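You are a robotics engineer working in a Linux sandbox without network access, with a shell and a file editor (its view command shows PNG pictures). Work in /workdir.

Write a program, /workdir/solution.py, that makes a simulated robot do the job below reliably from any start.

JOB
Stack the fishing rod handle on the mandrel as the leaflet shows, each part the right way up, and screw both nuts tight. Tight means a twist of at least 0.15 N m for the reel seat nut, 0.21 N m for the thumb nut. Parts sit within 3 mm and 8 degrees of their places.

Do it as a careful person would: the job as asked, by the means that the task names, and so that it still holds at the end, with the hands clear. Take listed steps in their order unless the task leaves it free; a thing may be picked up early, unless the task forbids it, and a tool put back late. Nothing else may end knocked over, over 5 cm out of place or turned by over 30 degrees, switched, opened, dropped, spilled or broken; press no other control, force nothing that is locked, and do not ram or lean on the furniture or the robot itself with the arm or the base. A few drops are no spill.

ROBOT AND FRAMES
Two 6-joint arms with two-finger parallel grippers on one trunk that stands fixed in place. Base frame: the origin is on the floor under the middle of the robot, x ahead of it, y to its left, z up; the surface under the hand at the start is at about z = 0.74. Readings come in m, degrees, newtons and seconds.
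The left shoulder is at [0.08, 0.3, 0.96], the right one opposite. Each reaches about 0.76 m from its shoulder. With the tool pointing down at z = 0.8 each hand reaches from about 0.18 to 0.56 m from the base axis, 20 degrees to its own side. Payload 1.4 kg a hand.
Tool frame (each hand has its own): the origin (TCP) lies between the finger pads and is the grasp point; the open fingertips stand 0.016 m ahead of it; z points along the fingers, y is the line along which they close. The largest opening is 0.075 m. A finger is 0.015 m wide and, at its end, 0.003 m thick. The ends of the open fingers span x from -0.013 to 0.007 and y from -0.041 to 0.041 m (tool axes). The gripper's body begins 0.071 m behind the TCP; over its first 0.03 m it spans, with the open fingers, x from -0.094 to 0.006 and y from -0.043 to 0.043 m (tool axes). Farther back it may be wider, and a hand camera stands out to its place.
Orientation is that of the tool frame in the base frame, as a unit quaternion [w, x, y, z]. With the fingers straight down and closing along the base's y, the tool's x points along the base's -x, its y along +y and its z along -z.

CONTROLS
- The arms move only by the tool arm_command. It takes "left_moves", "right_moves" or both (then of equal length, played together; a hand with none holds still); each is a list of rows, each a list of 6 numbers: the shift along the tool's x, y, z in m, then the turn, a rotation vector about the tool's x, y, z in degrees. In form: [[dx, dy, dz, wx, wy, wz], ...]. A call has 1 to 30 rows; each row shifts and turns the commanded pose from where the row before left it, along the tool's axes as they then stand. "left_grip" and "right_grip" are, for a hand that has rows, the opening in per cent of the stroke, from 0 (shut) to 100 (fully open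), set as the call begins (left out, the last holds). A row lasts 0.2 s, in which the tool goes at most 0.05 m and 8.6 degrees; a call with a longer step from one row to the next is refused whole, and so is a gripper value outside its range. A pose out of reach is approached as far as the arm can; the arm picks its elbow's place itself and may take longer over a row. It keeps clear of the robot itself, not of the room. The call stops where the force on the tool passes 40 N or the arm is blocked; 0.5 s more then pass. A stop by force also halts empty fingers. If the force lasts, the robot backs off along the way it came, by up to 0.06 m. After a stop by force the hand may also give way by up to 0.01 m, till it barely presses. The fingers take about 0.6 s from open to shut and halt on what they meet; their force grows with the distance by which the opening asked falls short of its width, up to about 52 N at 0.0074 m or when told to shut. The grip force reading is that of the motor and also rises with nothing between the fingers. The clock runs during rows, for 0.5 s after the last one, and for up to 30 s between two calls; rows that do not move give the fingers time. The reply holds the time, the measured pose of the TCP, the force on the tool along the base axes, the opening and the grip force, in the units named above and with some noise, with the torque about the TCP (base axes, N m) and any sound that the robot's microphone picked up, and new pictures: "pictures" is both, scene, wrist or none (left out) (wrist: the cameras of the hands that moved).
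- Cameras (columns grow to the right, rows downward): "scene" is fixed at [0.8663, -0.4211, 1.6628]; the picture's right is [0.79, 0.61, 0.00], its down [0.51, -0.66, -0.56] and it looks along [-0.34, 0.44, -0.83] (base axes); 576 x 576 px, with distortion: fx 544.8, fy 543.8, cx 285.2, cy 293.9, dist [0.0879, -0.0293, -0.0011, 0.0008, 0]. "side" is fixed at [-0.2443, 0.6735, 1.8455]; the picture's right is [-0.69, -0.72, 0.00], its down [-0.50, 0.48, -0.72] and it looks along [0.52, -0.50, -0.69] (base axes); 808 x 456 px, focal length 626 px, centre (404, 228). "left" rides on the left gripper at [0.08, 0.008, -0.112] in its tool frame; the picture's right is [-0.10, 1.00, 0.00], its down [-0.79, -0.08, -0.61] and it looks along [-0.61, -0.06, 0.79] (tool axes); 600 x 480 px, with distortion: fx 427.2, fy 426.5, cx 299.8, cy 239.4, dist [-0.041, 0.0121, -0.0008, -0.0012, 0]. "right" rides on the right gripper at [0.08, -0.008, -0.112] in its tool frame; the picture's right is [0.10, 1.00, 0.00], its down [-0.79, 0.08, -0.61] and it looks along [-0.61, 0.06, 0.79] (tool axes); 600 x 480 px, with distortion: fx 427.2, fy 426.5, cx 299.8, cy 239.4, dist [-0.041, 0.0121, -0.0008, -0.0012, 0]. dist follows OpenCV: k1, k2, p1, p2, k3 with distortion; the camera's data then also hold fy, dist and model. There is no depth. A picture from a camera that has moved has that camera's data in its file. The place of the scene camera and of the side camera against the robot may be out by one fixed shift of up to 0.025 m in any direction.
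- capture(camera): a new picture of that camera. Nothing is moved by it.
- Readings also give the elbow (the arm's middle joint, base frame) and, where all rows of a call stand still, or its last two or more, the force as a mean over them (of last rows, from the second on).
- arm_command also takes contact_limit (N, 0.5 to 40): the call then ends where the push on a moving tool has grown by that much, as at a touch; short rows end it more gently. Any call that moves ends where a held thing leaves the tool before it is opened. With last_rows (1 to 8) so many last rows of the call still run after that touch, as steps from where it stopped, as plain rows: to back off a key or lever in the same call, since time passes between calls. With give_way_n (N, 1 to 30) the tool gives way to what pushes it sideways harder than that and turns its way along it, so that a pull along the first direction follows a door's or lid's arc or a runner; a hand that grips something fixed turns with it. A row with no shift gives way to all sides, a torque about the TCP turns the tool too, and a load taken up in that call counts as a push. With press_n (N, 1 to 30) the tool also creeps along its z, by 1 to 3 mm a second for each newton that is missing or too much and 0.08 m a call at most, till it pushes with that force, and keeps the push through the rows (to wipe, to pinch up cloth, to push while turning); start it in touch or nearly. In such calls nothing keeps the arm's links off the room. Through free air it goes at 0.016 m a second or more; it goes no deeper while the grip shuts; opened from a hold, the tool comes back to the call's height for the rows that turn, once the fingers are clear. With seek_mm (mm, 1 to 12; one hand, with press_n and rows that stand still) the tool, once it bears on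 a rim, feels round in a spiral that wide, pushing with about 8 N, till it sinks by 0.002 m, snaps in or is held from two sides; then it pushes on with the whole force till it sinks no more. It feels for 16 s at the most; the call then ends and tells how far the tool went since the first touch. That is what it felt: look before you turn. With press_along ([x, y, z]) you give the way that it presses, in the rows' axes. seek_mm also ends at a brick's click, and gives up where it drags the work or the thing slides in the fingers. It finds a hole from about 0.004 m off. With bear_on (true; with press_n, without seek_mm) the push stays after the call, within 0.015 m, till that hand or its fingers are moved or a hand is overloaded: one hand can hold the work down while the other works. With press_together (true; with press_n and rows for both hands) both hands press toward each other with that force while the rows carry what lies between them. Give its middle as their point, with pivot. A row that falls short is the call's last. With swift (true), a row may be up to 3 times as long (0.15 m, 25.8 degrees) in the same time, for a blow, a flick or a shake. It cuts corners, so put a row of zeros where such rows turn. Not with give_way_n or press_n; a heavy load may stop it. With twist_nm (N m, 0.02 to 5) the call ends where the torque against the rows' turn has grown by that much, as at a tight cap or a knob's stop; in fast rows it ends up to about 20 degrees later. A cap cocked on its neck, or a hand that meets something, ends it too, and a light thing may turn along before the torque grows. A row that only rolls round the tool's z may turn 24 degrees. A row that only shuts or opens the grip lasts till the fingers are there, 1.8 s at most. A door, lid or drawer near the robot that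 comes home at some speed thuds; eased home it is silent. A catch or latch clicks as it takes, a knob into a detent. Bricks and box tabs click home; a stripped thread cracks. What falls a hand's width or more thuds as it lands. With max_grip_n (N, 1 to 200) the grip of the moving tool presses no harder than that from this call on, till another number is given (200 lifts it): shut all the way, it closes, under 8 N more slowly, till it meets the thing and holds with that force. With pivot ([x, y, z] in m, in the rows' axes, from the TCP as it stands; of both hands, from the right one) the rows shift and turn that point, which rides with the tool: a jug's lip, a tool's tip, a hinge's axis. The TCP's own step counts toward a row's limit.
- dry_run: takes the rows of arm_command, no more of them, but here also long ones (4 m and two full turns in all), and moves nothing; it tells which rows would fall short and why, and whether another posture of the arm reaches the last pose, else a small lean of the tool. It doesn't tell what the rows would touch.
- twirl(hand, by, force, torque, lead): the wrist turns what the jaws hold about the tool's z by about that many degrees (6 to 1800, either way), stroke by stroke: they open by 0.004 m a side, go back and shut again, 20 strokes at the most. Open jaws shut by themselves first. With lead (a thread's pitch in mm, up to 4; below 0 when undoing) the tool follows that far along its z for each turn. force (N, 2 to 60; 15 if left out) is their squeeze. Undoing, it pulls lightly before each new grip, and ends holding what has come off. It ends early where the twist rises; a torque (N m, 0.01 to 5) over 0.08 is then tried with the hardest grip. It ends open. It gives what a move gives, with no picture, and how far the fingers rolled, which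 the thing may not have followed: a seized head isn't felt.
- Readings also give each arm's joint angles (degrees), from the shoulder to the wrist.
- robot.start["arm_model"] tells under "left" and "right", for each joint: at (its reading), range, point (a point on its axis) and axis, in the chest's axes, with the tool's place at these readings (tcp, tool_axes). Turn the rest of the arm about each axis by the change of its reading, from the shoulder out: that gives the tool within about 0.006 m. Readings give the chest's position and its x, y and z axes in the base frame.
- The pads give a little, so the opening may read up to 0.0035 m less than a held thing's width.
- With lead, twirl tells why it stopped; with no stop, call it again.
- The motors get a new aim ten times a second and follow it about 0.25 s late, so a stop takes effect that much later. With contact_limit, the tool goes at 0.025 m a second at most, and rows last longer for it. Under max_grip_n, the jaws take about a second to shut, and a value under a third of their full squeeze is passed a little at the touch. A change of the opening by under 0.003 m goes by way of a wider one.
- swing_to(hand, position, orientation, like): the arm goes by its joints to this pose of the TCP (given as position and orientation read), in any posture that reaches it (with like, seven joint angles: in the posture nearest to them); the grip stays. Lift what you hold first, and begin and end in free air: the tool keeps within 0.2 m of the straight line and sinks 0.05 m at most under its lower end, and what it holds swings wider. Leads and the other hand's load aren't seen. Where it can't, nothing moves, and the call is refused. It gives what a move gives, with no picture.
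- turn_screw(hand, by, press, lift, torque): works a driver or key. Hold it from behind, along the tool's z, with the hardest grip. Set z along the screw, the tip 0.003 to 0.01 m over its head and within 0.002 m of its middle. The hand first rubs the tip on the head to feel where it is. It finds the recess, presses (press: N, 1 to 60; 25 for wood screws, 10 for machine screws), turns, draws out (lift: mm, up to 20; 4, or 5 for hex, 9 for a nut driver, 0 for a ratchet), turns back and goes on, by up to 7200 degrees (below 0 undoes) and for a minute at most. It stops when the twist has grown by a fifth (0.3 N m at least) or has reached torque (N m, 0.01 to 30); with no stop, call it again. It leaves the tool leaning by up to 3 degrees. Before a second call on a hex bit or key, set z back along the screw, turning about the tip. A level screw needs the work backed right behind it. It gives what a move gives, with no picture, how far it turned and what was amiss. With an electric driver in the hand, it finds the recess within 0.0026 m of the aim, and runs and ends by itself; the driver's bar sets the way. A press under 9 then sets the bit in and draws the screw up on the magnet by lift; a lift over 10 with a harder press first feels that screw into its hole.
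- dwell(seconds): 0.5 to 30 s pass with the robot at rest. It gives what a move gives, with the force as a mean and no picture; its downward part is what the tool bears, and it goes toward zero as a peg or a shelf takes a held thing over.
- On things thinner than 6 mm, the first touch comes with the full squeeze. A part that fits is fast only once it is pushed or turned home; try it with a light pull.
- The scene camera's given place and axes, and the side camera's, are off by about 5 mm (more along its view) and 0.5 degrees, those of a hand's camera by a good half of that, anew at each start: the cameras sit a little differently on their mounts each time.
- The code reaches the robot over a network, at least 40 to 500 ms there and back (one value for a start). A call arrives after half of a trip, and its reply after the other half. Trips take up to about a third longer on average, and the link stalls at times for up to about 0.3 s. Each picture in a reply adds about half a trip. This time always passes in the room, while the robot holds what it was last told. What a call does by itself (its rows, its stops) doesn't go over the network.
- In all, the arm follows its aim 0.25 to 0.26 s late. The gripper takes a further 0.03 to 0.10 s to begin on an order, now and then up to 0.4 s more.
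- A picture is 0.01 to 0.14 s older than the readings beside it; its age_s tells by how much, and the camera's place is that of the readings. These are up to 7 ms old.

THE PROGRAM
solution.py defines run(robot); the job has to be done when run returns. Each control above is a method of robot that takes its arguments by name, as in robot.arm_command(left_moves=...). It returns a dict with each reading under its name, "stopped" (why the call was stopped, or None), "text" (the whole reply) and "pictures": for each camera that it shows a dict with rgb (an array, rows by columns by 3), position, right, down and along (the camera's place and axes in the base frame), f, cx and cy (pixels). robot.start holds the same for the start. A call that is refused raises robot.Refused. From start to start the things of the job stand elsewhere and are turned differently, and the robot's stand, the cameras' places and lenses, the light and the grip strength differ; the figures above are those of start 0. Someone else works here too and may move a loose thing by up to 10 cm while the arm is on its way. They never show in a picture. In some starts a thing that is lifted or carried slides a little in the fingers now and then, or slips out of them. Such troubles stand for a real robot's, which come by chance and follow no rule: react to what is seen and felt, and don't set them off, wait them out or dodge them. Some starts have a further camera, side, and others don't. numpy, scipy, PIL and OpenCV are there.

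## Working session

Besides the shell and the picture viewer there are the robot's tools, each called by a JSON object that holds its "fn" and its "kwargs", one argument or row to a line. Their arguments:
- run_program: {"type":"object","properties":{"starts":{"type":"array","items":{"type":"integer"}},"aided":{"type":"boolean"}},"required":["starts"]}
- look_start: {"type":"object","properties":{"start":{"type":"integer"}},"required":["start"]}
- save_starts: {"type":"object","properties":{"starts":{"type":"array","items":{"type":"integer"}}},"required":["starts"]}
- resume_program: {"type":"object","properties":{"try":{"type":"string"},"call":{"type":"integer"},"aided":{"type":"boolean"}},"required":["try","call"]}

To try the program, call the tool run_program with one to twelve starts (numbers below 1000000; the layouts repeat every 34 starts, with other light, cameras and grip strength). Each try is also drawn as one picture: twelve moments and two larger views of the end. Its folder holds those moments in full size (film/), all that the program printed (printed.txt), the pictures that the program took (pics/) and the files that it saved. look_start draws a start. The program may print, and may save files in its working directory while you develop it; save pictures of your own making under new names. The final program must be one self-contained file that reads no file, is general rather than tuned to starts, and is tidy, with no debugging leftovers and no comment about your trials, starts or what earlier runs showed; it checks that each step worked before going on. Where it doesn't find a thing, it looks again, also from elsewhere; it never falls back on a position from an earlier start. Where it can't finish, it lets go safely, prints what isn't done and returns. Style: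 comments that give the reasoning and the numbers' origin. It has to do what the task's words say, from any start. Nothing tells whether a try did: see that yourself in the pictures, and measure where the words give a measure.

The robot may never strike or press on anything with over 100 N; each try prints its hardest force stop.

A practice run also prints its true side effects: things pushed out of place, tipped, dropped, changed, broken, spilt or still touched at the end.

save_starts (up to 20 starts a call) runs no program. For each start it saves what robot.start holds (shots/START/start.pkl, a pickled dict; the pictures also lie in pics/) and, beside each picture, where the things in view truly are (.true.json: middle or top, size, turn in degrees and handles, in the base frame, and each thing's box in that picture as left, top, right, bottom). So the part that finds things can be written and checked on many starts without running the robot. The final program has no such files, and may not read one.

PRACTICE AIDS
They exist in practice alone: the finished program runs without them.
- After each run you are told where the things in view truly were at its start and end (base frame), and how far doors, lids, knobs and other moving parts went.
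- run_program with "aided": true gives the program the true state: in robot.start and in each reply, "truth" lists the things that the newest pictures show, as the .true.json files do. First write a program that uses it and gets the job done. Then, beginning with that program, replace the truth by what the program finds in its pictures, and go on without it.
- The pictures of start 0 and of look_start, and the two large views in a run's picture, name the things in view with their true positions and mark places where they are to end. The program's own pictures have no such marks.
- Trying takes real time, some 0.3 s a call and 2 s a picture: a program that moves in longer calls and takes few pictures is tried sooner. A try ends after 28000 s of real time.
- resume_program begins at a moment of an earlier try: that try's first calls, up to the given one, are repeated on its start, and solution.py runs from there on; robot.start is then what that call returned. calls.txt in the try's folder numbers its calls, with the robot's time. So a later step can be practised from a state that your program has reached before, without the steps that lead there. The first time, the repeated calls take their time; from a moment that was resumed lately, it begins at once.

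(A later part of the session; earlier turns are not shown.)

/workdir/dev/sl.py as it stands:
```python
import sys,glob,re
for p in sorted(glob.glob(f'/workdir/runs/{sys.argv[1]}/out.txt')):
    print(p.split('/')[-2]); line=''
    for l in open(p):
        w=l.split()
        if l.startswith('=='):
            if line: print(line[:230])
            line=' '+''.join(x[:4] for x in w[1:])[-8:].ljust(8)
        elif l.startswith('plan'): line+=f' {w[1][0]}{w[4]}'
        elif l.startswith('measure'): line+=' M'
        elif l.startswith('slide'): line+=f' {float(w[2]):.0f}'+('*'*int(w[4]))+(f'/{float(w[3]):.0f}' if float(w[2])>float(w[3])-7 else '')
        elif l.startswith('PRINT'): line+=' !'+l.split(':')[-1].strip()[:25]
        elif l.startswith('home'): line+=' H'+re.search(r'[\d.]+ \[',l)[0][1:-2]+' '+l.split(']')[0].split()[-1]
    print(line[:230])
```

{"fn": "run_program", "kwargs": {
  "starts": [13,14,16,17,18,21,22,23,24,25]
}}

```text
start 13: the program ran to its end; ended at 1361 s after 810 calls; force stops 0; side effects: none; picture: runs/022_start13/film.png
truly, at the start (base frame, m): butt cap middle [0.57, 0.223, 0.758], turned -89.0 degrees; dark burl ring middle [0.659, 0.354, 0.755], turned -89.0 degrees; cork ring middle [0.569, 0.288, 0.762], turned -89.0 degrees; green burl ring middle [0.66, 0.224, 0.755], turned -89.0 degrees; cork ring middle [0.569, 0.353, 0.762], turned -89.0 degrees; red burl ring middle [0.659, 0.289, 0.755], turned -89.0 degrees; trim ring middle [0.4, -0.217, 0.753], turned -87.0 degrees; reel seat middle [0.493, -0.277, 0.793], turned -87.0 degrees; wooden insert middle [0.572, 0.144, 0.759], turned -118.0 degrees; sliding hood middle [0.403, -0.282, 0.755], turned -87.0 degrees; cushion ring middle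 [0.454, -0.149, 0.759], turned -87.0 degrees; tapered foregrip middle [0.614, 0.288, 0.764], turned -89.0 degrees; winding check middle [0.445, -0.215, 0.753], turned -87.0 degrees; clamp washer middle [0.397, -0.152, 0.758], turned -87.0 degrees; reel seat nut middle [0.493, -0.212, 0.754], turned -87.0 degrees; thumb nut middle [0.462, -0.074, 0.747], turned -97.0 degrees
truly, at the end (base frame, m): butt cap middle [0.5, 0.06, 0.773], turned -111.0 degrees; dark burl ring middle [0.5, 0.06, 0.788], turned -101.0 degrees; cork ring middle [0.5, 0.06, 0.807], turned -116.0 degrees; green burl ring middle [0.5, 0.06, 0.826], turned -106.0 degrees; cork ring middle [0.5, 0.06, 0.845], turned -128.0 degrees; red burl ring middle [0.5, 0.06, 0.864], turned -141.0 degrees; trim ring middle [0.5, 0.06, 0.875], turned -66.0 degrees; reel seat middle [0.5, 0.06, 0.923], turned -67.0 degrees; wooden insert middle [0.5, 0.059, 0.914], turned -152.0 degrees; sliding hood middle [0.5, 0.059, 0.939], turned -69.0 degrees; cushion ring middle [0.5, 0.059, 0.948], turned -71.0 degrees; tapered foregrip middle [0.5, 0.06, 0.982], turned -132.0 degrees; winding check middle [0.5, 0.06, 1.001], turned -103.0 degrees; clamp washer middle [0.5, 0.06, 1.007], turned -55.0 degrees; reel seat nut middle [0.5, 0.06, 0.955], turned -99.0 degrees; thumb nut middle [0.5, 0.06, 1.014], turned 170.0 degrees
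green burl ring: it isn't where it was
tapered foregrip: the fingers didn't close on it
tapered foregrip: it stands elsewhere than planned
winding check: it left the fingers
winding check: the fingers didn't close on it
winding check: it stands elsewhere than planned
winding check: it left the fingers
All parts are stacked and both nuts are tight.

start 14: the program ran to its end; ended at 498 s after 312 calls; force stops 0; side effects: none; picture: runs/022_start14/film.png
truly, at the start (base frame, m): butt cap middle [0.418, 0.253, 0.758], turned -75.0 degrees; dark burl ring middle [0.471, 0.402, 0.755], turned -75.0 degrees; cork ring middle [0.401, 0.316, 0.762], turned -75.0 degrees; green burl ring middle [0.505, 0.276, 0.755], turned -75.0 degrees; cork ring middle [0.384, 0.379, 0.762], turned -75.0 degrees; red burl ring middle [0.488, 0.339, 0.755], turned -75.0 degrees; trim ring middle [0.327, -0.201, 0.753], turned -81.0 degrees; reel seat middle [0.426, -0.251, 0.793], turned -81.0 degrees; wooden insert middle [0.542, 0.171, 0.759], turned -115.0 degrees; sliding hood middle [0.337, -0.265, 0.755], turned -81.0 degrees; cushion ring middle [0.374, -0.128, 0.759], turned -81.0 degrees; tapered foregrip middle [0.444, 0.327, 0.764], turned -75.0 degrees; winding check middle [0.372, -0.194, 0.753], turned -81.0 degrees; clamp washer middle [0.317, -0.136, 0.758], turned -81.0 degrees; reel seat nut middle [0.419, -0.186, 0.754], turned -81.0 degrees; thumb nut middle [0.396, -0.034, 0.747], turned -64.0 degrees
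truly, at the end (base frame, m): butt cap middle [0.5, 0.06, 0.773], turned -100.0 degrees; dark burl ring middle [0.5, 0.06, 0.788], turned -103.0 degrees; cork ring middle [0.5, 0.06, 0.807], turned -105.0 degrees; green burl ring middle [0.5, 0.06, 0.826], turned -102.0 degrees; cork ring middle [0.5, 0.06, 0.845], turned -118.0 degrees; red burl ring middle [0.5, 0.06, 0.864], turned -102.0 degrees; trim ring middle [0.5, 0.06, 0.874], turned -104.0 degrees; reel seat middle [0.5, 0.06, 0.922], turned -51.0 degrees; wooden insert middle [0.5, 0.06, 0.913], turned -132.0 degrees; sliding hood middle [0.34, -0.265, 0.755], turned -70.0 degrees; cushion ring middle [0.374, -0.128, 0.759], turned -81.0 degrees; tapered foregrip middle [0.444, 0.327, 0.764], turned -75.0 degrees; winding check middle [0.372, -0.194, 0.753], turned -81.0 degrees; clamp washer middle [0.318, -0.137, 0.758], turned -81.0 degrees; reel seat nut middle [0.42, -0.187, 0.754], turned -81.0 degrees; thumb nut middle [0.396, -0.034, 0.747], turned -64.0 degrees
sliding hood: it left the fingers
sliding hood: out of reach
sliding hood: out of reach
sliding hood: out of reach
sliding hood: out of reach
sliding hood: out of reach
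sliding hood: out of reach
sliding hood: out of reach
sliding hood: out of reach
sliding hood: out of reach
Stopped: ten attempts failed. Not done: sliding hood, cushion ring, reel seat nut, tapered foregrip, winding check, clamp washer, thumb nut.

start 16: the program ran to its end; ended at 1282 s after 801 calls; force stops 0; side effects: none; picture: runs/022_start16/film.png
truly, at the start (base frame, m): butt cap middle [0.536, 0.202, 0.758], turned -89.0 degrees; dark burl ring middle [0.623, 0.334, 0.755], turned -89.0 degrees; cork ring middle [0.535, 0.267, 0.762], turned -89.0 degrees; green burl ring middle [0.626, 0.204, 0.755], turned -89.0 degrees; cork ring middle [0.533, 0.332, 0.762], turned -89.0 degrees; red burl ring middle [0.625, 0.269, 0.755], turned -89.0 degrees; trim ring middle [0.366, -0.213, 0.753], turned -69.0 degrees; reel seat middle [0.473, -0.242, 0.793], turned -69.0 degrees; wooden insert middle [0.376, 0.15, 0.759], turned -96.0 degrees; sliding hood middle [0.389, -0.274, 0.755], turned -69.0 degrees; cushion ring middle [0.396, -0.132, 0.759], turned -69.0 degrees; tapered foregrip middle [0.58, 0.268, 0.764], turned -89.0 degrees; winding check middle [0.408, -0.197, 0.753], turned -69.0 degrees; clamp washer middle [0.343, -0.152, 0.758], turned -69.0 degrees; reel seat nut middle [0.453, -0.18, 0.754], turned -69.0 degrees; thumb nut middle [0.4, 0.018, 0.747], turned -91.0 degrees
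truly, at the end (base frame, m): butt cap middle [0.5, 0.06, 0.773], turned -74.0 degrees; dark burl ring middle [0.5, 0.06, 0.788], turned -91.0 degrees; cork ring middle [0.5, 0.06, 0.807], turned -113.0 degrees; green burl ring middle [0.5, 0.06, 0.826], turned -102.0 degrees; cork ring middle [0.5, 0.06, 0.845], turned -122.0 degrees; red burl ring middle [0.5, 0.06, 0.864], turned -138.0 degrees; trim ring middle [0.501, 0.06, 0.875], turned -60.0 degrees; reel seat middle [0.5, 0.06, 0.923], turned -30.0 degrees; wooden insert middle [0.5, 0.06, 0.914], turned -103.0 degrees; sliding hood middle [0.5, 0.06, 0.939], turned -39.0 degrees; cushion ring middle [0.5, 0.06, 0.948], turned -59.0 degrees; tapered foregrip middle [0.5, 0.06, 0.982], turned -104.0 degrees; winding check middle [0.5, 0.06, 1.001], turned -38.0 degrees; clamp washer middle [0.5, 0.06, 1.007], turned -69.0 degrees; reel seat nut middle [0.5, 0.06, 0.955], turned -75.0 degrees; thumb nut middle [0.5, 0.06, 1.014], turned 174.0 degrees
red burl ring: it left the fingers
red burl ring: it isn't on the rod
red burl ring: it stands elsewhere than planned
All parts are stacked and both nuts are tight.

start 17: the program ran to its end; ended at 1129 s after 764 calls; force stops 0; side effects: none; picture: runs/022_start17/film.png
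truly, at the start (base frame, m): butt cap middle [0.383, 0.259, 0.758], turned -89.0 degrees; dark burl ring middle [0.471, 0.391, 0.755], turned -89.0 degrees; cork ring middle [0.382, 0.324, 0.762], turned -89.0 degrees; green burl ring middle [0.473, 0.261, 0.755], turned -89.0 degrees; cork ring middle [0.381, 0.389, 0.762], turned -89.0 degrees; red burl ring middle [0.472, 0.326, 0.755], turned -89.0 degrees; trim ring middle [0.418, -0.205, 0.753], turned -80.0 degrees; reel seat middle [0.518, -0.253, 0.793], turned -80.0 degrees; wooden insert middle [0.426, 0.169, 0.759], turned -112.0 degrees; sliding hood middle [0.43, -0.269, 0.755], turned -80.0 degrees; cushion ring middle [0.463, -0.131, 0.759], turned -80.0 degrees; tapered foregrip middle [0.427, 0.325, 0.764], turned -89.0 degrees; winding check middle [0.463, -0.197, 0.753], turned -80.0 degrees; clamp washer middle [0.407, -0.141, 0.758], turned -80.0 degrees; reel seat nut middle [0.51, -0.188, 0.754], turned -80.0 degrees; thumb nut middle [0.452, -0.046, 0.747], turned -69.0 degrees
truly, at the end (base frame, m): butt cap middle [0.5, 0.06, 0.773], turned -109.0 degrees; dark burl ring middle [0.5, 0.06, 0.788], turned -136.0 degrees; cork ring middle [0.5, 0.06, 0.845], turned -122.0 degrees; green burl ring middle [0.5, 0.06, 0.826], turned -127.0 degrees; cork ring middle [0.5, 0.06, 0.807], turned -136.0 degrees; red burl ring middle [0.501, 0.06, 0.864], turned -136.0 degrees; trim ring middle [0.501, 0.06, 0.875], turned -55.0 degrees; reel seat middle [0.5, 0.06, 0.923], turned -35.0 degrees; wooden insert middle [0.5, 0.06, 0.914], turned -135.0 degrees; sliding hood middle [0.5, 0.061, 0.939], turned -39.0 degrees; cushion ring middle [0.5, 0.061, 0.948], turned -56.0 degrees; tapered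 foregrip middle [0.5, 0.06, 0.982], turned -136.0 degrees; winding check middle [0.5, 0.06, 1.001], turned -68.0 degrees; clamp washer middle [0.5, 0.06, 1.006], turned -46.0 degrees; reel seat nut middle [0.5, 0.06, 0.955], turned -72.0 degrees; thumb nut middle [0.5, 0.06, 1.014], turned -171.0 degrees
wooden insert: it left the fingers
wooden insert: it isn't on the rod
All parts are stacked and both nuts are tight.

start 18: the program ran to its end; ended at 1066 s after 735 calls; force stops 0; side effects: none; picture: runs/022_start18/film.png
truly, at the start (base frame, m): butt cap middle [0.54, 0.221, 0.758], turned -82.0 degrees; dark burl ring middle [0.611, 0.362, 0.755], turned -82.0 degrees; cork ring middle [0.531, 0.285, 0.762], turned -82.0 degrees; green burl ring middle [0.629, 0.233, 0.755], turned -82.0 degrees; cork ring middle [0.522, 0.349, 0.762], turned -82.0 degrees; red burl ring middle [0.62, 0.298, 0.755], turned -82.0 degrees; trim ring middle [0.396, -0.188, 0.753], turned -110.0 degrees; reel seat middle [0.458, -0.28, 0.793], turned -110.0 degrees; wooden insert middle [0.352, 0.113, 0.759], turned -89.0 degrees; sliding hood middle [0.373, -0.249, 0.755], turned -110.0 degrees; cushion ring middle [0.471, -0.146, 0.759], turned -110.0 degrees; tapered foregrip middle [0.576, 0.291, 0.764], turned -82.0 degrees; winding check middle [0.438, -0.203, 0.753], turned -110.0 degrees; clamp washer middle [0.418, -0.127, 0.758], turned -110.0 degrees; reel seat nut middle [0.483, -0.22, 0.754], turned -110.0 degrees; thumb nut middle [0.41, 0.054, 0.747], turned -113.0 degrees
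truly, at the end (base frame, m): butt cap middle [0.5, 0.06, 0.773], turned -72.0 degrees; dark burl ring middle [0.5, 0.06, 0.788], turned -113.0 degrees; cork ring middle [0.5, 0.06, 0.807], turned -104.0 degrees; green burl ring middle [0.5, 0.06, 0.826], turned -99.0 degrees; cork ring middle [0.5, 0.06, 0.845], turned -116.0 degrees; red burl ring middle [0.5, 0.06, 0.864], turned -102.0 degrees; trim ring middle [0.5, 0.06, 0.875], turned -88.0 degrees; reel seat middle [0.5, 0.06, 0.923], turned -75.0 degrees; wooden insert middle [0.5, 0.06, 0.914], turned -87.0 degrees; sliding hood middle [0.501, 0.06, 0.939], turned -88.0 degrees; cushion ring middle [0.501, 0.06, 0.948], turned -60.0 degrees; tapered foregrip middle [0.5, 0.06, 0.982], turned -110.0 degrees; winding check middle [0.5, 0.06, 1.001], turned -67.0 degrees; clamp washer middle [0.5, 0.06, 1.007], turned -47.0 degrees; reel seat nut middle [0.5, 0.06, 0.955], turned -96.0 degrees; thumb nut middle [0.5, 0.06, 1.014], turned 123.0 degrees
winding check: it left the fingers
All parts are stacked and both nuts are tight.

start 21: the program ran to its end; ended at 1109 s after 701 calls; force stops 0; side effects: none; picture: runs/022_start21/film.png
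truly, at the start (base frame, m): butt cap middle [0.532, 0.255, 0.758], turned -101.0 degrees; dark burl ring middle [0.645, 0.365, 0.755], turned -101.0 degrees; cork ring middle [0.544, 0.318, 0.762], turned -101.0 degrees; green burl ring middle [0.62, 0.237, 0.755], turned -101.0 degrees; cork ring middle [0.557, 0.382, 0.762], turned -101.0 degrees; red burl ring middle [0.633, 0.301, 0.755], turned -101.0 degrees; trim ring middle [0.347, -0.181, 0.753], turned -113.0 degrees; reel seat middle [0.404, -0.276, 0.793], turned -113.0 degrees; wooden insert middle [0.399, 0.087, 0.759], turned -111.0 degrees; sliding hood middle [0.321, -0.241, 0.755], turned -113.0 degrees; cushion ring middle [0.425, -0.144, 0.759], turned -113.0 degrees; tapered foregrip middle [0.588, 0.31, 0.764], turned -101.0 degrees; winding check middle [0.388, -0.199, 0.753], turned -113.0 degrees; clamp washer middle [0.373, -0.121, 0.758], turned -113.0 degrees; reel seat nut middle [0.432, -0.218, 0.754], turned -113.0 degrees; thumb nut middle [0.364, 0.019, 0.747], turned -118.0 degrees
truly, at the end (base frame, m): butt cap middle [0.5, 0.06, 0.773], turned -126.0 degrees; dark burl ring middle [0.5, 0.06, 0.788], turned -136.0 degrees; cork ring middle [0.5, 0.06, 0.807], turned -138.0 degrees; green burl ring middle [0.5, 0.06, 0.826], turned -128.0 degrees; cork ring middle [0.5, 0.06, 0.845], turned -134.0 degrees; red burl ring middle [0.5, 0.06, 0.864], turned -137.0 degrees; trim ring middle [0.5, 0.06, 0.875], turned -119.0 degrees; reel seat middle [0.5, 0.06, 0.923], turned -67.0 degrees; wooden insert middle [0.5, 0.06, 0.914], turned -100.0 degrees; sliding hood middle [0.5, 0.06, 0.939], turned -127.0 degrees; cushion ring middle [0.5, 0.06, 0.948], turned -54.0 degrees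; tapered foregrip middle [0.5, 0.06, 0.982], turned -135.0 degrees; winding check middle [0.5, 0.06, 1.001], turned -104.0 degrees; clamp washer middle [0.5, 0.06, 1.007], turned -50.0 degrees; reel seat nut middle [0.5, 0.06, 0.955], turned -84.0 degrees; thumb nut middle [0.5, 0.06, 1.014], turned 149.0 degrees
All parts are stacked and both nuts are tight.

start 22: the program ran to its end; ended at 99 s after 46 calls; force stops 0; side effects: none; picture: runs/022_start22/film.png
truly, at the start (base frame, m): butt cap middle [0.477, 0.29, 0.758], turned -65.0 degrees; dark burl ring middle [0.505, 0.446, 0.755], turned -65.0 degrees; cork ring middle [0.45, 0.349, 0.762], turned -65.0 degrees; green burl ring middle [0.559, 0.328, 0.755], turned -65.0 degrees; cork ring middle [0.423, 0.409, 0.762], turned -65.0 degrees; red burl ring middle [0.532, 0.387, 0.755], turned -65.0 degrees; trim ring middle [0.47, -0.156, 0.753], turned -101.0 degrees; reel seat middle [0.546, -0.237, 0.793], turned -101.0 degrees; wooden insert middle [0.469, 0.2, 0.759], turned -123.0 degrees; sliding hood middle [0.457, -0.219, 0.755], turned -101.0 degrees; cushion ring middle [0.539, -0.103, 0.759], turned -101.0 degrees; tapered foregrip middle [0.491, 0.368, 0.764], turned -65.0 degrees; winding check middle [0.514, -0.165, 0.753], turned -101.0 degrees; clamp washer middle [0.483, -0.092, 0.758], turned -101.0 degrees; reel seat nut middle [0.561, -0.174, 0.754], turned -101.0 degrees; thumb nut middle [0.593, 0.012, 0.747], turned -75.0 degrees
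truly, at the end (base frame, m): butt cap middle [0.477, 0.29, 0.758], turned -65.0 degrees; dark burl ring middle [0.505, 0.446, 0.755], turned -65.0 degrees; cork ring middle [0.45, 0.349, 0.762], turned -65.0 degrees; green burl ring middle [0.559, 0.328, 0.755], turned -65.0 degrees; cork ring middle [0.423, 0.409, 0.762], turned -65.0 degrees; red burl ring middle [0.532, 0.387, 0.755], turned -65.0 degrees; trim ring middle [0.47, -0.156, 0.753], turned -101.0 degrees; reel seat middle [0.546, -0.237, 0.793], turned -101.0 degrees; wooden insert middle [0.469, 0.2, 0.759], turned -123.0 degrees; sliding hood middle [0.457, -0.219, 0.755], turned -101.0 degrees; cushion ring middle [0.539, -0.103, 0.759], turned -101.0 degrees; tapered foregrip middle [0.491, 0.368, 0.764], turned -65.0 degrees; winding check middle [0.514, -0.165, 0.753], turned -101.0 degrees; clamp washer middle [0.483, -0.092, 0.758], turned -101.0 degrees; reel seat nut middle [0.561, -0.174, 0.754], turned -101.0 degrees; thumb nut middle [0.593, 0.012, 0.747], turned -75.0 degrees
Stopped: out of reach. Not done: butt cap, dark burl ring, cork ring, green burl ring, cork ring, red burl ring, trim ring, reel seat, wooden insert, sliding hood, cushion ring, reel seat nut, tapered foregrip, winding check, clamp washer, thumb nut.

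start 23: the program ran to its end; ended at 917 s after 612 calls; force stops 0; side effects: none; picture: runs/022_start23/film.png
truly, at the start (base frame, m): butt cap middle [0.45, 0.272, 0.758], turned -91.0 degrees; dark burl ring middle [0.542, 0.401, 0.755], turned -91.0 degrees; cork ring middle [0.451, 0.337, 0.762], turned -91.0 degrees; green burl ring middle [0.54, 0.271, 0.755], turned -91.0 degrees; cork ring middle [0.452, 0.402, 0.762], turned -91.0 degrees; red burl ring middle [0.541, 0.336, 0.755], turned -91.0 degrees; trim ring middle [0.458, -0.207, 0.753], turned -110.0 degrees; reel seat middle [0.521, -0.298, 0.793], turned -110.0 degrees; wooden insert middle [0.366, 0.095, 0.759], turned -57.0 degrees; sliding hood middle [0.436, -0.268, 0.755], turned -110.0 degrees; cushion ring middle [0.534, -0.165, 0.759], turned -110.0 degrees; tapered foregrip middle [0.496, 0.337, 0.764], turned -91.0 degrees; winding check middle [0.501, -0.222, 0.753], turned -110.0 degrees; clamp washer middle [0.48, -0.146, 0.758], turned -110.0 degrees; reel seat nut middle [0.546, -0.238, 0.754], turned -110.0 degrees; thumb nut middle [0.398, -0.01, 0.747], turned -91.0 degrees
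truly, at the end (base frame, m): butt cap middle [0.5, 0.059, 0.773], turned -127.0 degrees; dark burl ring middle [0.5, 0.06, 0.788], turned -138.0 degrees; cork ring middle [0.5, 0.06, 0.807], turned -128.0 degrees; green burl ring middle [0.5, 0.06, 0.826], turned -138.0 degrees; cork ring middle [0.5, 0.06, 0.845], turned -138.0 degrees; red burl ring middle [0.5, 0.06, 0.864], turned -138.0 degrees; trim ring middle [0.5, 0.06, 0.874], turned -85.0 degrees; reel seat middle [0.5, 0.06, 0.922], turned -66.0 degrees; wooden insert middle [0.5, 0.059, 0.913], turned -62.0 degrees; sliding hood middle [0.5, 0.06, 0.939], turned -78.0 degrees; cushion ring middle [0.5, 0.06, 0.947], turned -62.0 degrees; tapered foregrip middle [0.5, 0.06, 0.981], turned -134.0 degrees; winding check middle [0.164, -0.157, 0.744], turned -4.0 degrees; clamp washer middle [0.48, -0.145, 0.758], turned -110.0 degrees; reel seat nut middle [0.5, 0.06, 0.955], turned -94.0 degrees; thumb nut middle [0.398, -0.01, 0.747], turned -91.0 degrees
winding check: the fingers didn't close on it
winding check: it isn't where it was
winding check: it isn't where it was
Stopped: no winding check stands upright in sight. Not done: winding check, clamp washer, thumb nut.

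start 24: the program ran to its end; ended at 1072 s after 726 calls; force stops 0; side effects: none; picture: runs/022_start24/film.png
truly, at the start (base frame, m): butt cap middle [0.326, 0.261, 0.758], turned -109.0 degrees; dark burl ring middle [0.454, 0.354, 0.755], turned -109.0 degrees; cork ring middle [0.348, 0.322, 0.762], turned -109.0 degrees; green burl ring middle [0.411, 0.231, 0.755], turned -109.0 degrees; cork ring middle [0.369, 0.384, 0.762], turned -109.0 degrees; red burl ring middle [0.433, 0.293, 0.755], turned -109.0 degrees; trim ring middle [0.425, -0.239, 0.753], turned -62.0 degrees; reel seat middle [0.535, -0.254, 0.793], turned -62.0 degrees; wooden insert middle [0.357, 0.115, 0.759], turned -55.0 degrees; sliding hood middle [0.455, -0.296, 0.755], turned -62.0 degrees; cushion ring middle [0.445, -0.154, 0.759], turned -62.0 degrees; tapered foregrip middle [0.39, 0.308, 0.764], turned -109.0 degrees; winding check middle [0.465, -0.218, 0.753], turned -62.0 degrees; clamp washer middle [0.395, -0.181, 0.758], turned -62.0 degrees; reel seat nut middle [0.507, -0.195, 0.754], turned -62.0 degrees; thumb nut middle [0.382, -0.022, 0.747], turned -118.0 degrees
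truly, at the end (base frame, m): butt cap middle [0.5, 0.06, 0.773], turned 160.0 degrees; dark burl ring middle [0.5, 0.06, 0.788], turned -155.0 degrees; cork ring middle [0.5, 0.06, 0.845], turned -101.0 degrees; green burl ring middle [0.501, 0.06, 0.826], turned -130.0 degrees; cork ring middle [0.5, 0.06, 0.807], turned -174.0 degrees; red burl ring middle [0.5, 0.06, 0.864], turned -137.0 degrees; trim ring middle [0.5, 0.06, 0.875], turned -29.0 degrees; reel seat middle [0.501, 0.06, 0.923], turned -31.0 degrees; wooden insert middle [0.5, 0.06, 0.914], turned -57.0 degrees; sliding hood middle [0.501, 0.06, 0.939], turned -40.0 degrees; cushion ring middle [0.501, 0.06, 0.948], turned -121.0 degrees; tapered foregrip middle [0.5, 0.06, 0.982], turned -139.0 degrees; winding check middle [0.5, 0.059, 1.001], turned -34.0 degrees; clamp washer middle [0.5, 0.06, 1.007], turned -48.0 degrees; reel seat nut middle [0.501, 0.06, 0.955], turned -51.0 degrees; thumb nut middle [0.5, 0.06, 1.014], turned 137.0 degrees
All parts are stacked and both nuts are tight.

start 25: the program ran to its end; ended at 936 s after 530 calls; force stops 0; side effects: none; picture: runs/022_start25/film.png
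truly, at the start (base frame, m): butt cap middle [0.39, 0.262, 0.758], turned -99.0 degrees; dark burl ring middle [0.499, 0.377, 0.755], turned -99.0 degrees; cork ring middle [0.4, 0.326, 0.762], turned -99.0 degrees; green burl ring middle [0.479, 0.248, 0.755], turned -99.0 degrees; cork ring middle [0.41, 0.39, 0.762], turned -99.0 degrees; red burl ring middle [0.489, 0.312, 0.755], turned -99.0 degrees; trim ring middle [0.396, -0.19, 0.753], turned -94.0 degrees; reel seat middle [0.482, -0.261, 0.793], turned -94.0 degrees; wooden insert middle [0.375, 0.055, 0.759], turned -106.0 degrees; sliding hood middle [0.392, -0.255, 0.755], turned -94.0 degrees; cushion ring middle [0.457, -0.129, 0.759], turned -94.0 degrees; tapered foregrip middle [0.445, 0.319, 0.764], turned -99.0 degrees; winding check middle [0.441, -0.193, 0.753], turned -94.0 degrees; clamp washer middle [0.4, -0.125, 0.758], turned -94.0 degrees; reel seat nut middle [0.489, -0.196, 0.754], turned -94.0 degrees; thumb nut middle [0.429, -0.036, 0.747], turned -105.0 degrees
truly, at the end (base frame, m): butt cap middle [0.5, 0.059, 0.773], turned -54.0 degrees; dark burl ring middle [0.5, 0.06, 0.788], turned -138.0 degrees; cork ring middle [0.5, 0.06, 0.807], turned -135.0 degrees; green burl ring middle [0.5, 0.06, 0.826], turned -128.0 degrees; cork ring middle [0.5, 0.06, 0.845], turned -139.0 degrees; red burl ring middle [0.5, 0.06, 0.864], turned 150.0 degrees; trim ring middle [0.5, 0.06, 0.874], turned -70.0 degrees; reel seat middle [0.5, 0.06, 0.922], turned -67.0 degrees; wooden insert middle [0.5, 0.06, 0.913], turned -101.0 degrees; sliding hood middle [0.462, -0.013, 0.752], turned 58.0 degrees; cushion ring middle [0.5, 0.06, 0.934], turned -46.0 degrees; tapered foregrip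 middle [0.445, 0.319, 0.764], turned -99.0 degrees; winding check middle [0.441, -0.193, 0.753], turned -94.0 degrees; clamp washer middle [0.4, -0.125, 0.758], turned -94.0 degrees; reel seat nut middle [0.489, -0.196, 0.754], turned -94.0 degrees; thumb nut middle [0.429, -0.036, 0.747], turned -105.0 degrees
butt cap: it isn't where it was
sliding hood: it left the fingers
sliding hood: it isn't on the rod
sliding hood: it left the fingers
sliding hood: it isn't where it was
sliding hood: the fingers didn't close on it
sliding hood: the fingers didn't close on it
sliding hood: the fingers didn't close on it
sliding hood: the fingers didn't close on it
sliding hood: it stands elsewhere than planned
sliding hood: the fingers didn't close on it
cushion ring: it isn't where it was
cushion ring: it isn't where it was
cushion ring: it isn't where it was
cushion ring: it isn't where it was
cushion ring: it isn't where it was
cushion ring: it isn't where it was
cushion ring: it isn't where it was
cushion ring: it isn't where it was
cushion ring: it isn't where it was
cushion ring: out of reach
Stopped: ten attempts failed. Not done: cushion ring, reel seat nut, tapered foregrip, winding check, clamp washer, thumb nut.
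```

```bash
cd /workdir; python3 dev/sl.py '022_start1[34]' | cut -c1-200 | grep -v "^ \(butt\|dark\|cork\|gree\|burl\)"; echo; tail -22 runs/022_start22/out.txt | cut -c1-200; echo; sed -n '/== sliding hood/,$p' runs/022_start14/out.txt | cut -c1-200 | head -30
```

```text
022_start13
 trimring r52 M M 2* 15 62 154/155 H.75 0.8
 reelseat r52 M 6 12 34 131 140/147 140*/147 H.91 0.8
 woodinse l52 M 7 14 47/49 M M M 0* -0* 0* 1* M M 8 16 65 73/73 H.9 1.3
 slidhood r52 M M 9 16 48/49 M 7 13 33/35 H.81 1.9
 cushring r52 M 7 12 47/49 M 6 12 18/19 H.74 1.6
 lseatnut r52 M 8 14 47/49 M 3*/9 7*/9 H.71 0.9
 tapefore l52 !the fingers didn't close 
 tapefore l52 !it stands elsewhere than 
 tapefore l52 M 6 13 48 55/59 H.83 -0.3
 windchec r52 !it left the fingers
 windchec r52 !the fingers didn't close 
 windchec r52 !it stands elsewhere than 
 windchec r52 !it left the fingers
 windchec r52 M 7 13 28/29 H.77 1.2
 clamwash r52 M M 2* 13/16 H.59 0.4
 thumnut  r49 M 8/11 H.81 1.3 !PRINT All parts are stack
022_start14
 trimring r52 M M 6 11 43 154/155 H.71 0.4
 reelseat r52 M 8 15 59 144/147 H.92 0.1
 woodinse l52 M 7 13 48/49 M 6 12 50 71/73 H.83 2.5
 slidhood r52 !it left the fingers
 slidhood !out of reach
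 slidhood !out of reach
 slidhood !out of reach
 slidhood !out of reach
 slidhood !out of reach
 slidhood !out of reach
 slidhood !out of reach
 slidhood !out of reach
 slidhood !out of reach !sliding hood, cushion rin

  #33 arm t76/386 L11 [506.5 169.5 868.8] F[-0.8 -0.1  0.6] Tz-0.01 g75.0/0
  #34 cap t0/387 left
travel left ((0, 0), (0, 6), (6, 6)) 2.4 [0. 0. 0.]
  #35 arm t79/389 L8 [ 510.2  165.5 1038.9] F[ 0.2  0.5 -1.1] Tz-0.01 g75.0/0
  #36 cap t0/391 left
travel left ((0, 0), (0, 4), (4, 4)) 1.2 [0. 0. 0.]
  #37 arm t82/393 L8 [ 481.3  134.  1040.6] F[ 1.3 -0.9 -0.1] Tz-0.03 g75.0/0
  #38 cap t0/394 left
travel left ((0, 0), (0, 4), (4, 4)) 1.2 [0. 0. 0.]
  #39 arm t84/396 L8 [ 478.6   92.6 1043.1] F[-0.6  0.  -0.3] Tz0.01 g75.0/0
  #40 cap t0/397 left
travel left ((0, 0), (0, 4), (4, 4)) 2.4 [0. 0. 0.]
  #41 arm t87/399 L8 [476.8  93.8 873.9] F[-0.1  0.1  1.7] Tz0.02 g75.0/0
  #42 cap t0/401 left
travel left ((0, 0), (0, 6), (6, 6)) 4.2 [0. 0. 0.]
  #43 arm t91/403 L12 [319.8 341.7 954.3] F[ 0.  -0.7  0.2] Tz-0.01 g75.0/0
travel right ((0, 0), (0, 4), (4, 4)) 6.0 [0. 0. 0.]
  #44 arm t94/405 R16 [530.7  35.2 859.9] F[-0.6 -0.9  0.2] Tz0.02 g75.0/0
  #45 cap t0/409 right
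PRINT Stopped: out of reach. Not done: butt cap, dark burl ring, cork ring, green burl ring, cork ring, red burl ring, trim ring, reel seat, wooden insert, sliding hood, cushion ring, reel seat nut, t
travel right ((0, 0), (0, 6), (6, 6)) 6.0 [0. 0. 0.]
  #46 arm t99/413 R16 [ 325.2 -340.2  941.7] F[ 1.2 -0.2  0.4] Tz-0.03 g75.0/0

== sliding hood
plan right 43 36 52 0.01
travel right ((0, 0), (0, 4), (4, 4)) 4.4 [0. 0. 0.]
  #294 arm t472/813 R13 [ 309.2 -291.6  832.3] F[-1.1 -0.6  0.1] Tz-0.01 g42.9/0
  #295 cap t0/814 right
sight 0.93 0.02 [ 0.9 -1.6 -0.4]
  #296 arm t474/815 R5 [ 325.2 -273.7  786. ] F[0.  0.5 1.4] Tz-0.03 g42.9/0
  #297 cap t0/817 right
sight 0.84 0.19 [ 3.4  1.5 -2.9]
foot [ 339.3 -264.6  746.5] [ 3.2 -0.5 -2.5]
  #298 arm t476/818 R2 [ 328.  -272.4  771.3] F[-0.6 -0.3  0.3] Tz-0.03 g42.9/0
  #299 arm t477/819 R1 [ 328.6 -271.7  767.5] F[-0.4 -0.4  0.7] Tz-0.01 g42.9/0
  #300 arm t479/822 R1 [ 329.4 -271.8  766.8] F[ 0.1  0.1 -0.5] Tz-0.04 g25.8/10
  #301 arm t482/825 R3 [ 330.8 -271.3  811.9] F[-0.2  0.7 -0.7] Tz0.02 g6.3/0 stopped in row 3 (right hand): the held thing left the tool; the commanded pose is now the measured one
PRINT sliding hood: it left the fingers
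== sliding hood
travel right ((0, 0), (0, 7), (7, 6)) 2.2 [0. 0. 0.]
  #302 arm t484/826 R11 [ 266.8 -275.5  882. ] F[ 0.4 -0.5 -0.4] Tz0.0 g75.0/0 right hand out of reach, approached as far as the arm can: row 6 (row 6: the arm would meet the robot's body; short by 0.
PRINT sliding hood: out of reach
== sliding hood
travel right ((0, 0), (0, 6), (6, 6)) 0.4 [0. 0. 0.]
  #303 arm t485/827 R5 [ 266.9 -275.1  881.9] F[-0.8 -0.7 -0.6] Tz0.01 g75.0/0 right hand out of reach, approached as far as the arm can: row 1 (row 1: the arm would meet the robot's body; short by 0.
PRINT sliding hood: out of reach
== sliding hood
travel right ((0, 0), (0, 6), (6, 6)) 0.4 [0. 0. 0.]
  #304 arm t486/827 R5 [ 266.9 -275.1  881.9] F[-0.7  0.4  0.2] Tz-0.01 g75.0/0 right hand out of reach, approached as far as the arm can: row 1 (row 1: the arm would meet the robot's body; short by 0
PRINT sliding hood: out of reach
== sliding hood
travel right ((0, 0), (0, 6), (6, 6)) 0.4 [0. 0. 0.]
  #305 arm t487/828 R5 [ 266.9 -275.1  881.9] F[1.1 0.9 0.4] Tz-0.01 g75.0/0 right hand out of reach, approached as far as the arm can: row 1 (row 1: the arm would meet the robot's body; short by 0.00
```

```bash
cd /workdir && sed -n '/== winding check/,$p' runs/022_start23/out.txt | cut -c1-160 | head -22; echo; sed -n '/== sliding hood/,/== cushion/p' runs/022_start25/out.txt | grep -v "cap t0\|^travel\|g42\.\|g75\.\|g74\." | cut -c1-200 | head -90
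```

```text
== winding check
plan right 10 0 52 0.02
travel right ((0, 2), (2, 4), (4, 4)) 4.0 [0. 0. 0.]
  #537 arm t738/2236 R13 [ 459.8 -226.4  842.1] F[-0.4 -0.1  0.6] Tz0.03 g35.0/0
  #538 cap t0/2237 right
sight 0.93 0.01 [ 2.6  1.1 -0.1]
  #539 arm t739/2239 R5 [ 485.9 -221.4  802.2] F[0.1 0.5 1.5] Tz0.01 g35.0/0
  #540 cap t0/2240 right
sight 0.82 0.01 [ 1.1  3.  -1.5]
foot [ 499.3 -219.9  747.7] [ 3.4  3.  -1.2]
  #541 arm t741/2241 R2 [ 486.5 -219.8  787.2] F[-0.8 -0.2  0.7] Tz0.03 g35.0/0
  #542 arm t741/2242 R1 [ 486.3 -219.7  783.3] F[-0.6 -0.7  0. ] Tz-0.02 g35.0/0
  #543 arm t742/2243 R1 [ 487.1 -219.5  782.6] F[-1.1 -0.7  1.9] Tz0.01 g35.0/0
  #544 arm t745/2246 R1 [ 495.  -219.5  790.4] F[-0.3 -0.2  3.7] Tz-0.03 g2.6/0
  #545 arm t751/2255 R1 [ 493.  -218.1  788.9] F[-0.3 -0.6  1.6] Tz0.0 g5.0/0
  #546 arm t752/2257 R4 [ 493.8 -217.6  832.5] F[ 1.4  0.2 -1.2] Tz0.0 g5.0/0
PRINT winding check: the fingers didn't close on it
== winding check
plan right 22 12 52 0.1
travel right ((0, 0), (0, 6), (6, 6)) 0.8 [0. 0. 0.]
  #547 arm t754/2260 R6 [ 467.8 -231.2  841.4] F[ 0.2 -0.2 -0.3] Tz0.02 g5.0/0
  #548 cap t0/2261 right

== sliding hood
plan right 8 0 52 0.01
sight 0.93 0.03 [ 0.9 -0.2  0. ]
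sight 0.84 0.32 [ 4.3  0.9 -2.2]
foot [ 391.8 -253.8  747.7] [ 2.8  0.3 -1.4]
  #307 arm t426/830 R1 [ 387.  -257.1  754.6] F[ 0.6 -0.6 -0.1] Tz0.0 g25.0/11
  #308 arm t427/831 R3 [ 388.8 -257.3  799.1] F[-0.4 -0.7 -1.1] Tz0.04 g25.0/11
  #310 arm t433/836 R17 [ 496.2   56.1 1055.4] F[-1.3 -0.6  0. ] Tz0.01 g6.2/0 heard: thud stopped in row 17 (right hand): the held thing left the tool; the commanded pose is now the measured one
PRINT sliding hood: it left the fingers
home sliding hood 0.41 [-2.6  1.8  3.7] 1.15
home sliding hood 0.56 [ 0.5 -4.1  0.3] 1.12
PRINT sliding hood: it isn't on the rod
== sliding hood
search sliding hood [ 391.8 -253.8  747.7] 0 []
search sliding hood [ 391.8 -253.8  747.7] 40 [(np.float64(0.67), array([459.5,  -3. , 740. ])), (np.float64(0.75), array([451.3, -18.7, 749. ])), (np.float64(0.64), array([440.6, -39.8, 760. ])), (np
plan right 60 24 49 2.13
  #324 arm t469/872 R12 [436.2 -49.7 824.7] F[ 1.5  0.6 -0.4] Tz-0.01 g44.7/3
sight 0.6 0.26 [4.  6.1 0.3]
sight 0.56 0.23 [ 0.4 -0.6  2.5]
foot [454.4 -15.2 751.9] [3.1 3.5 2.9]
  #331 arm t475/879 R1 [455.7 -21.7 760.6] F[-1.4 -2.3  3.2] Tz0.04 g25.0/8
  #332 arm t476/879 R4 [456.2 -21.2 768.3] F[-0.6  0.   0.3] Tz0.02 g14.8/0 stopped in row 3 (right hand): the held thing left the tool; the commanded pose is now the measured one
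PRINT sliding hood: it left the fingers
== sliding hood
search sliding hood [360.   0. 749.] 0 []
search sliding hood [ 360. -180.  749.] 0 [(np.float64(0.65), array([647.3,  79.6, 740. ]))]
plan left -33 -12 49 0.03
sight 0.2 0.2 [ 2.9  9.  -7.1]
PRINT sliding hood: it isn't where it was
== sliding hood
search sliding hood [550. 180. 749.] 0 []
search sliding hood [ 550. -180.  749.] 0 []
search sliding hood [550. 360. 749.] 0 []
search sliding hood [360.   0. 749.] 0 []
search sliding hood [360. 180. 749.] 0 []
search sliding hood [ 360. -180.  749.] 0 []
search sliding hood [360. 360. 749.] 0 []
search sliding hood [ 550. -360.  749.] 0 []
search sliding hood [ 360. -360.  749.] 0 [(np.float64(0.7), array([ 431.2, -144.2,  760. ])), (np.float64(0.71), array([ 431.4, -143.5,  760. ]))]
plan right 23 0 52 2.8
sight 0.83 0.11 [ 6.7  9.6 -1.3]
sight 0.67 0.04 [ 0.8 -1.8  0.5]
foot [ 436.1 -136.2  760.6] [4.8 7.3 0.6]
  #364 arm t554/969 R1 [ 432.2 -141.1  769.8] F[-0.4 -0.4 -0.2] Tz-0.01 g0.0/5
PRINT sliding hood: the fingers didn't close on it
== sliding hood
plan right 6 -18 52 4.37
sight 0.79 0.07 [ 4.5  8.5 -4. ]
sight 0.68 0.07 [ 0.6 -1.2  0.3]
foot [ 435.  -129.4  761. ] [-1.2  6.7  0.4]
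  #373 arm t567/979 R1 [ 431.2 -132.2  771.9] F[0.6 0.2 0.2] Tz-0.01 g0.0/8
PRINT sliding hood: the fingers didn't close on it
== sliding hood
plan right -6 -30 52 3.5
sight 0.77 0.09 [ 5.7  4.7 -3.9]
sight 0.69 0.09 [ 3.9 -1.  -0.6]
foot [ 435.8 -124.9  761.1] [0.8 4.5 0.1]
  #383 arm t580/992 R1 [ 430.9 -126.7  772.7] F[0.6 0.4 0. ] Tz-0.03 g0.0/0
PRINT sliding hood: the fingers didn't close on it
== sliding hood
plan right -17 -42 52 3.45
sight 0.82 0.08 [ 7.7  2.8 -5.3]
sight 0.66 0.14 [ 2.5 -1.3 -0.1]
foot [ 436.5 -120.7  761.5] [0.8 4.2 0.4]
  #392 arm t594/1004 R1 [ 430.9 -119.7  774.7] F[0.9 0.9 0. ] Tz-0.02 g0.0/31
PRINT sliding hood: the fingers didn't close on it
== sliding hood
plan right -35 -60 52 4.03
sight 0.79 0.05 [ 8.6  0.4 -5.5]
sight 0.77 0.26 [  5.2  -0.5 -10. ]
foot [ 449.7 -121.5  750.8] [ 13.1  -0.8 -10.7]
PRINT sliding hood: it stands elsewhere than planned
== sliding hood
plan right 109 84 52 15.56
sight 0.82 0.11 [ 6.  -9.5  0.2]
sight 0.73 0.44 [ 0.7 -1.2 -1. ]
foot [ 455.3 -129.3  749.3] [ 5.6 -7.8 -1.5]
  #407 arm t615/1028 R1 [ 457.3 -136.2  759.5] F[ 1.2 -0.5  3.9] Tz0.06 g40.8/8
PRINT sliding hood: the fingers didn't close on it
== sliding hood
plan right -7 -30 52 9.01
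sight 0.8 0.04 [-5.8  4.9  1.9]
sight 0.61 0.14 [ 5.1  1.  -2.7]
foot [ 454.4 -123.9  747.6] [-0.9  5.5 -1.7]
  #417 arm t631/1046 R1 [ 449.7 -125.4  760.2] F[ 0.8 -0.7  1.3] Tz0.01 g23.9/7
  #418 arm t633/1047 R4 [ 451.2 -126.4  803.4] F[-0.1 -0.8 -0.7] Tz-0.06 g23.9/7
  #420 arm t640/1054 R15 [ 493.6   52.5 1056.1] F[-1.1 -1.1 -1.3] Tz0.01 g23.9/7
  #421 arm t641/1055 R2 [ 494.5   52.3 1042.7] F[2.4 2.5 0.8] Tz-0.03 g23.9/7
measure [82.  87.5 75.5 32.1 53.9] [ 0.8 -1.   0.5  0.4] [-2.  -1.  -1.8] [-1.6  2.8 -0. ]
  #424 arm t642/1058 R1 [ 496.5   52.5 1038.4] F[1.2 1.2 0.7] Tz0.03 g23.9/7
```

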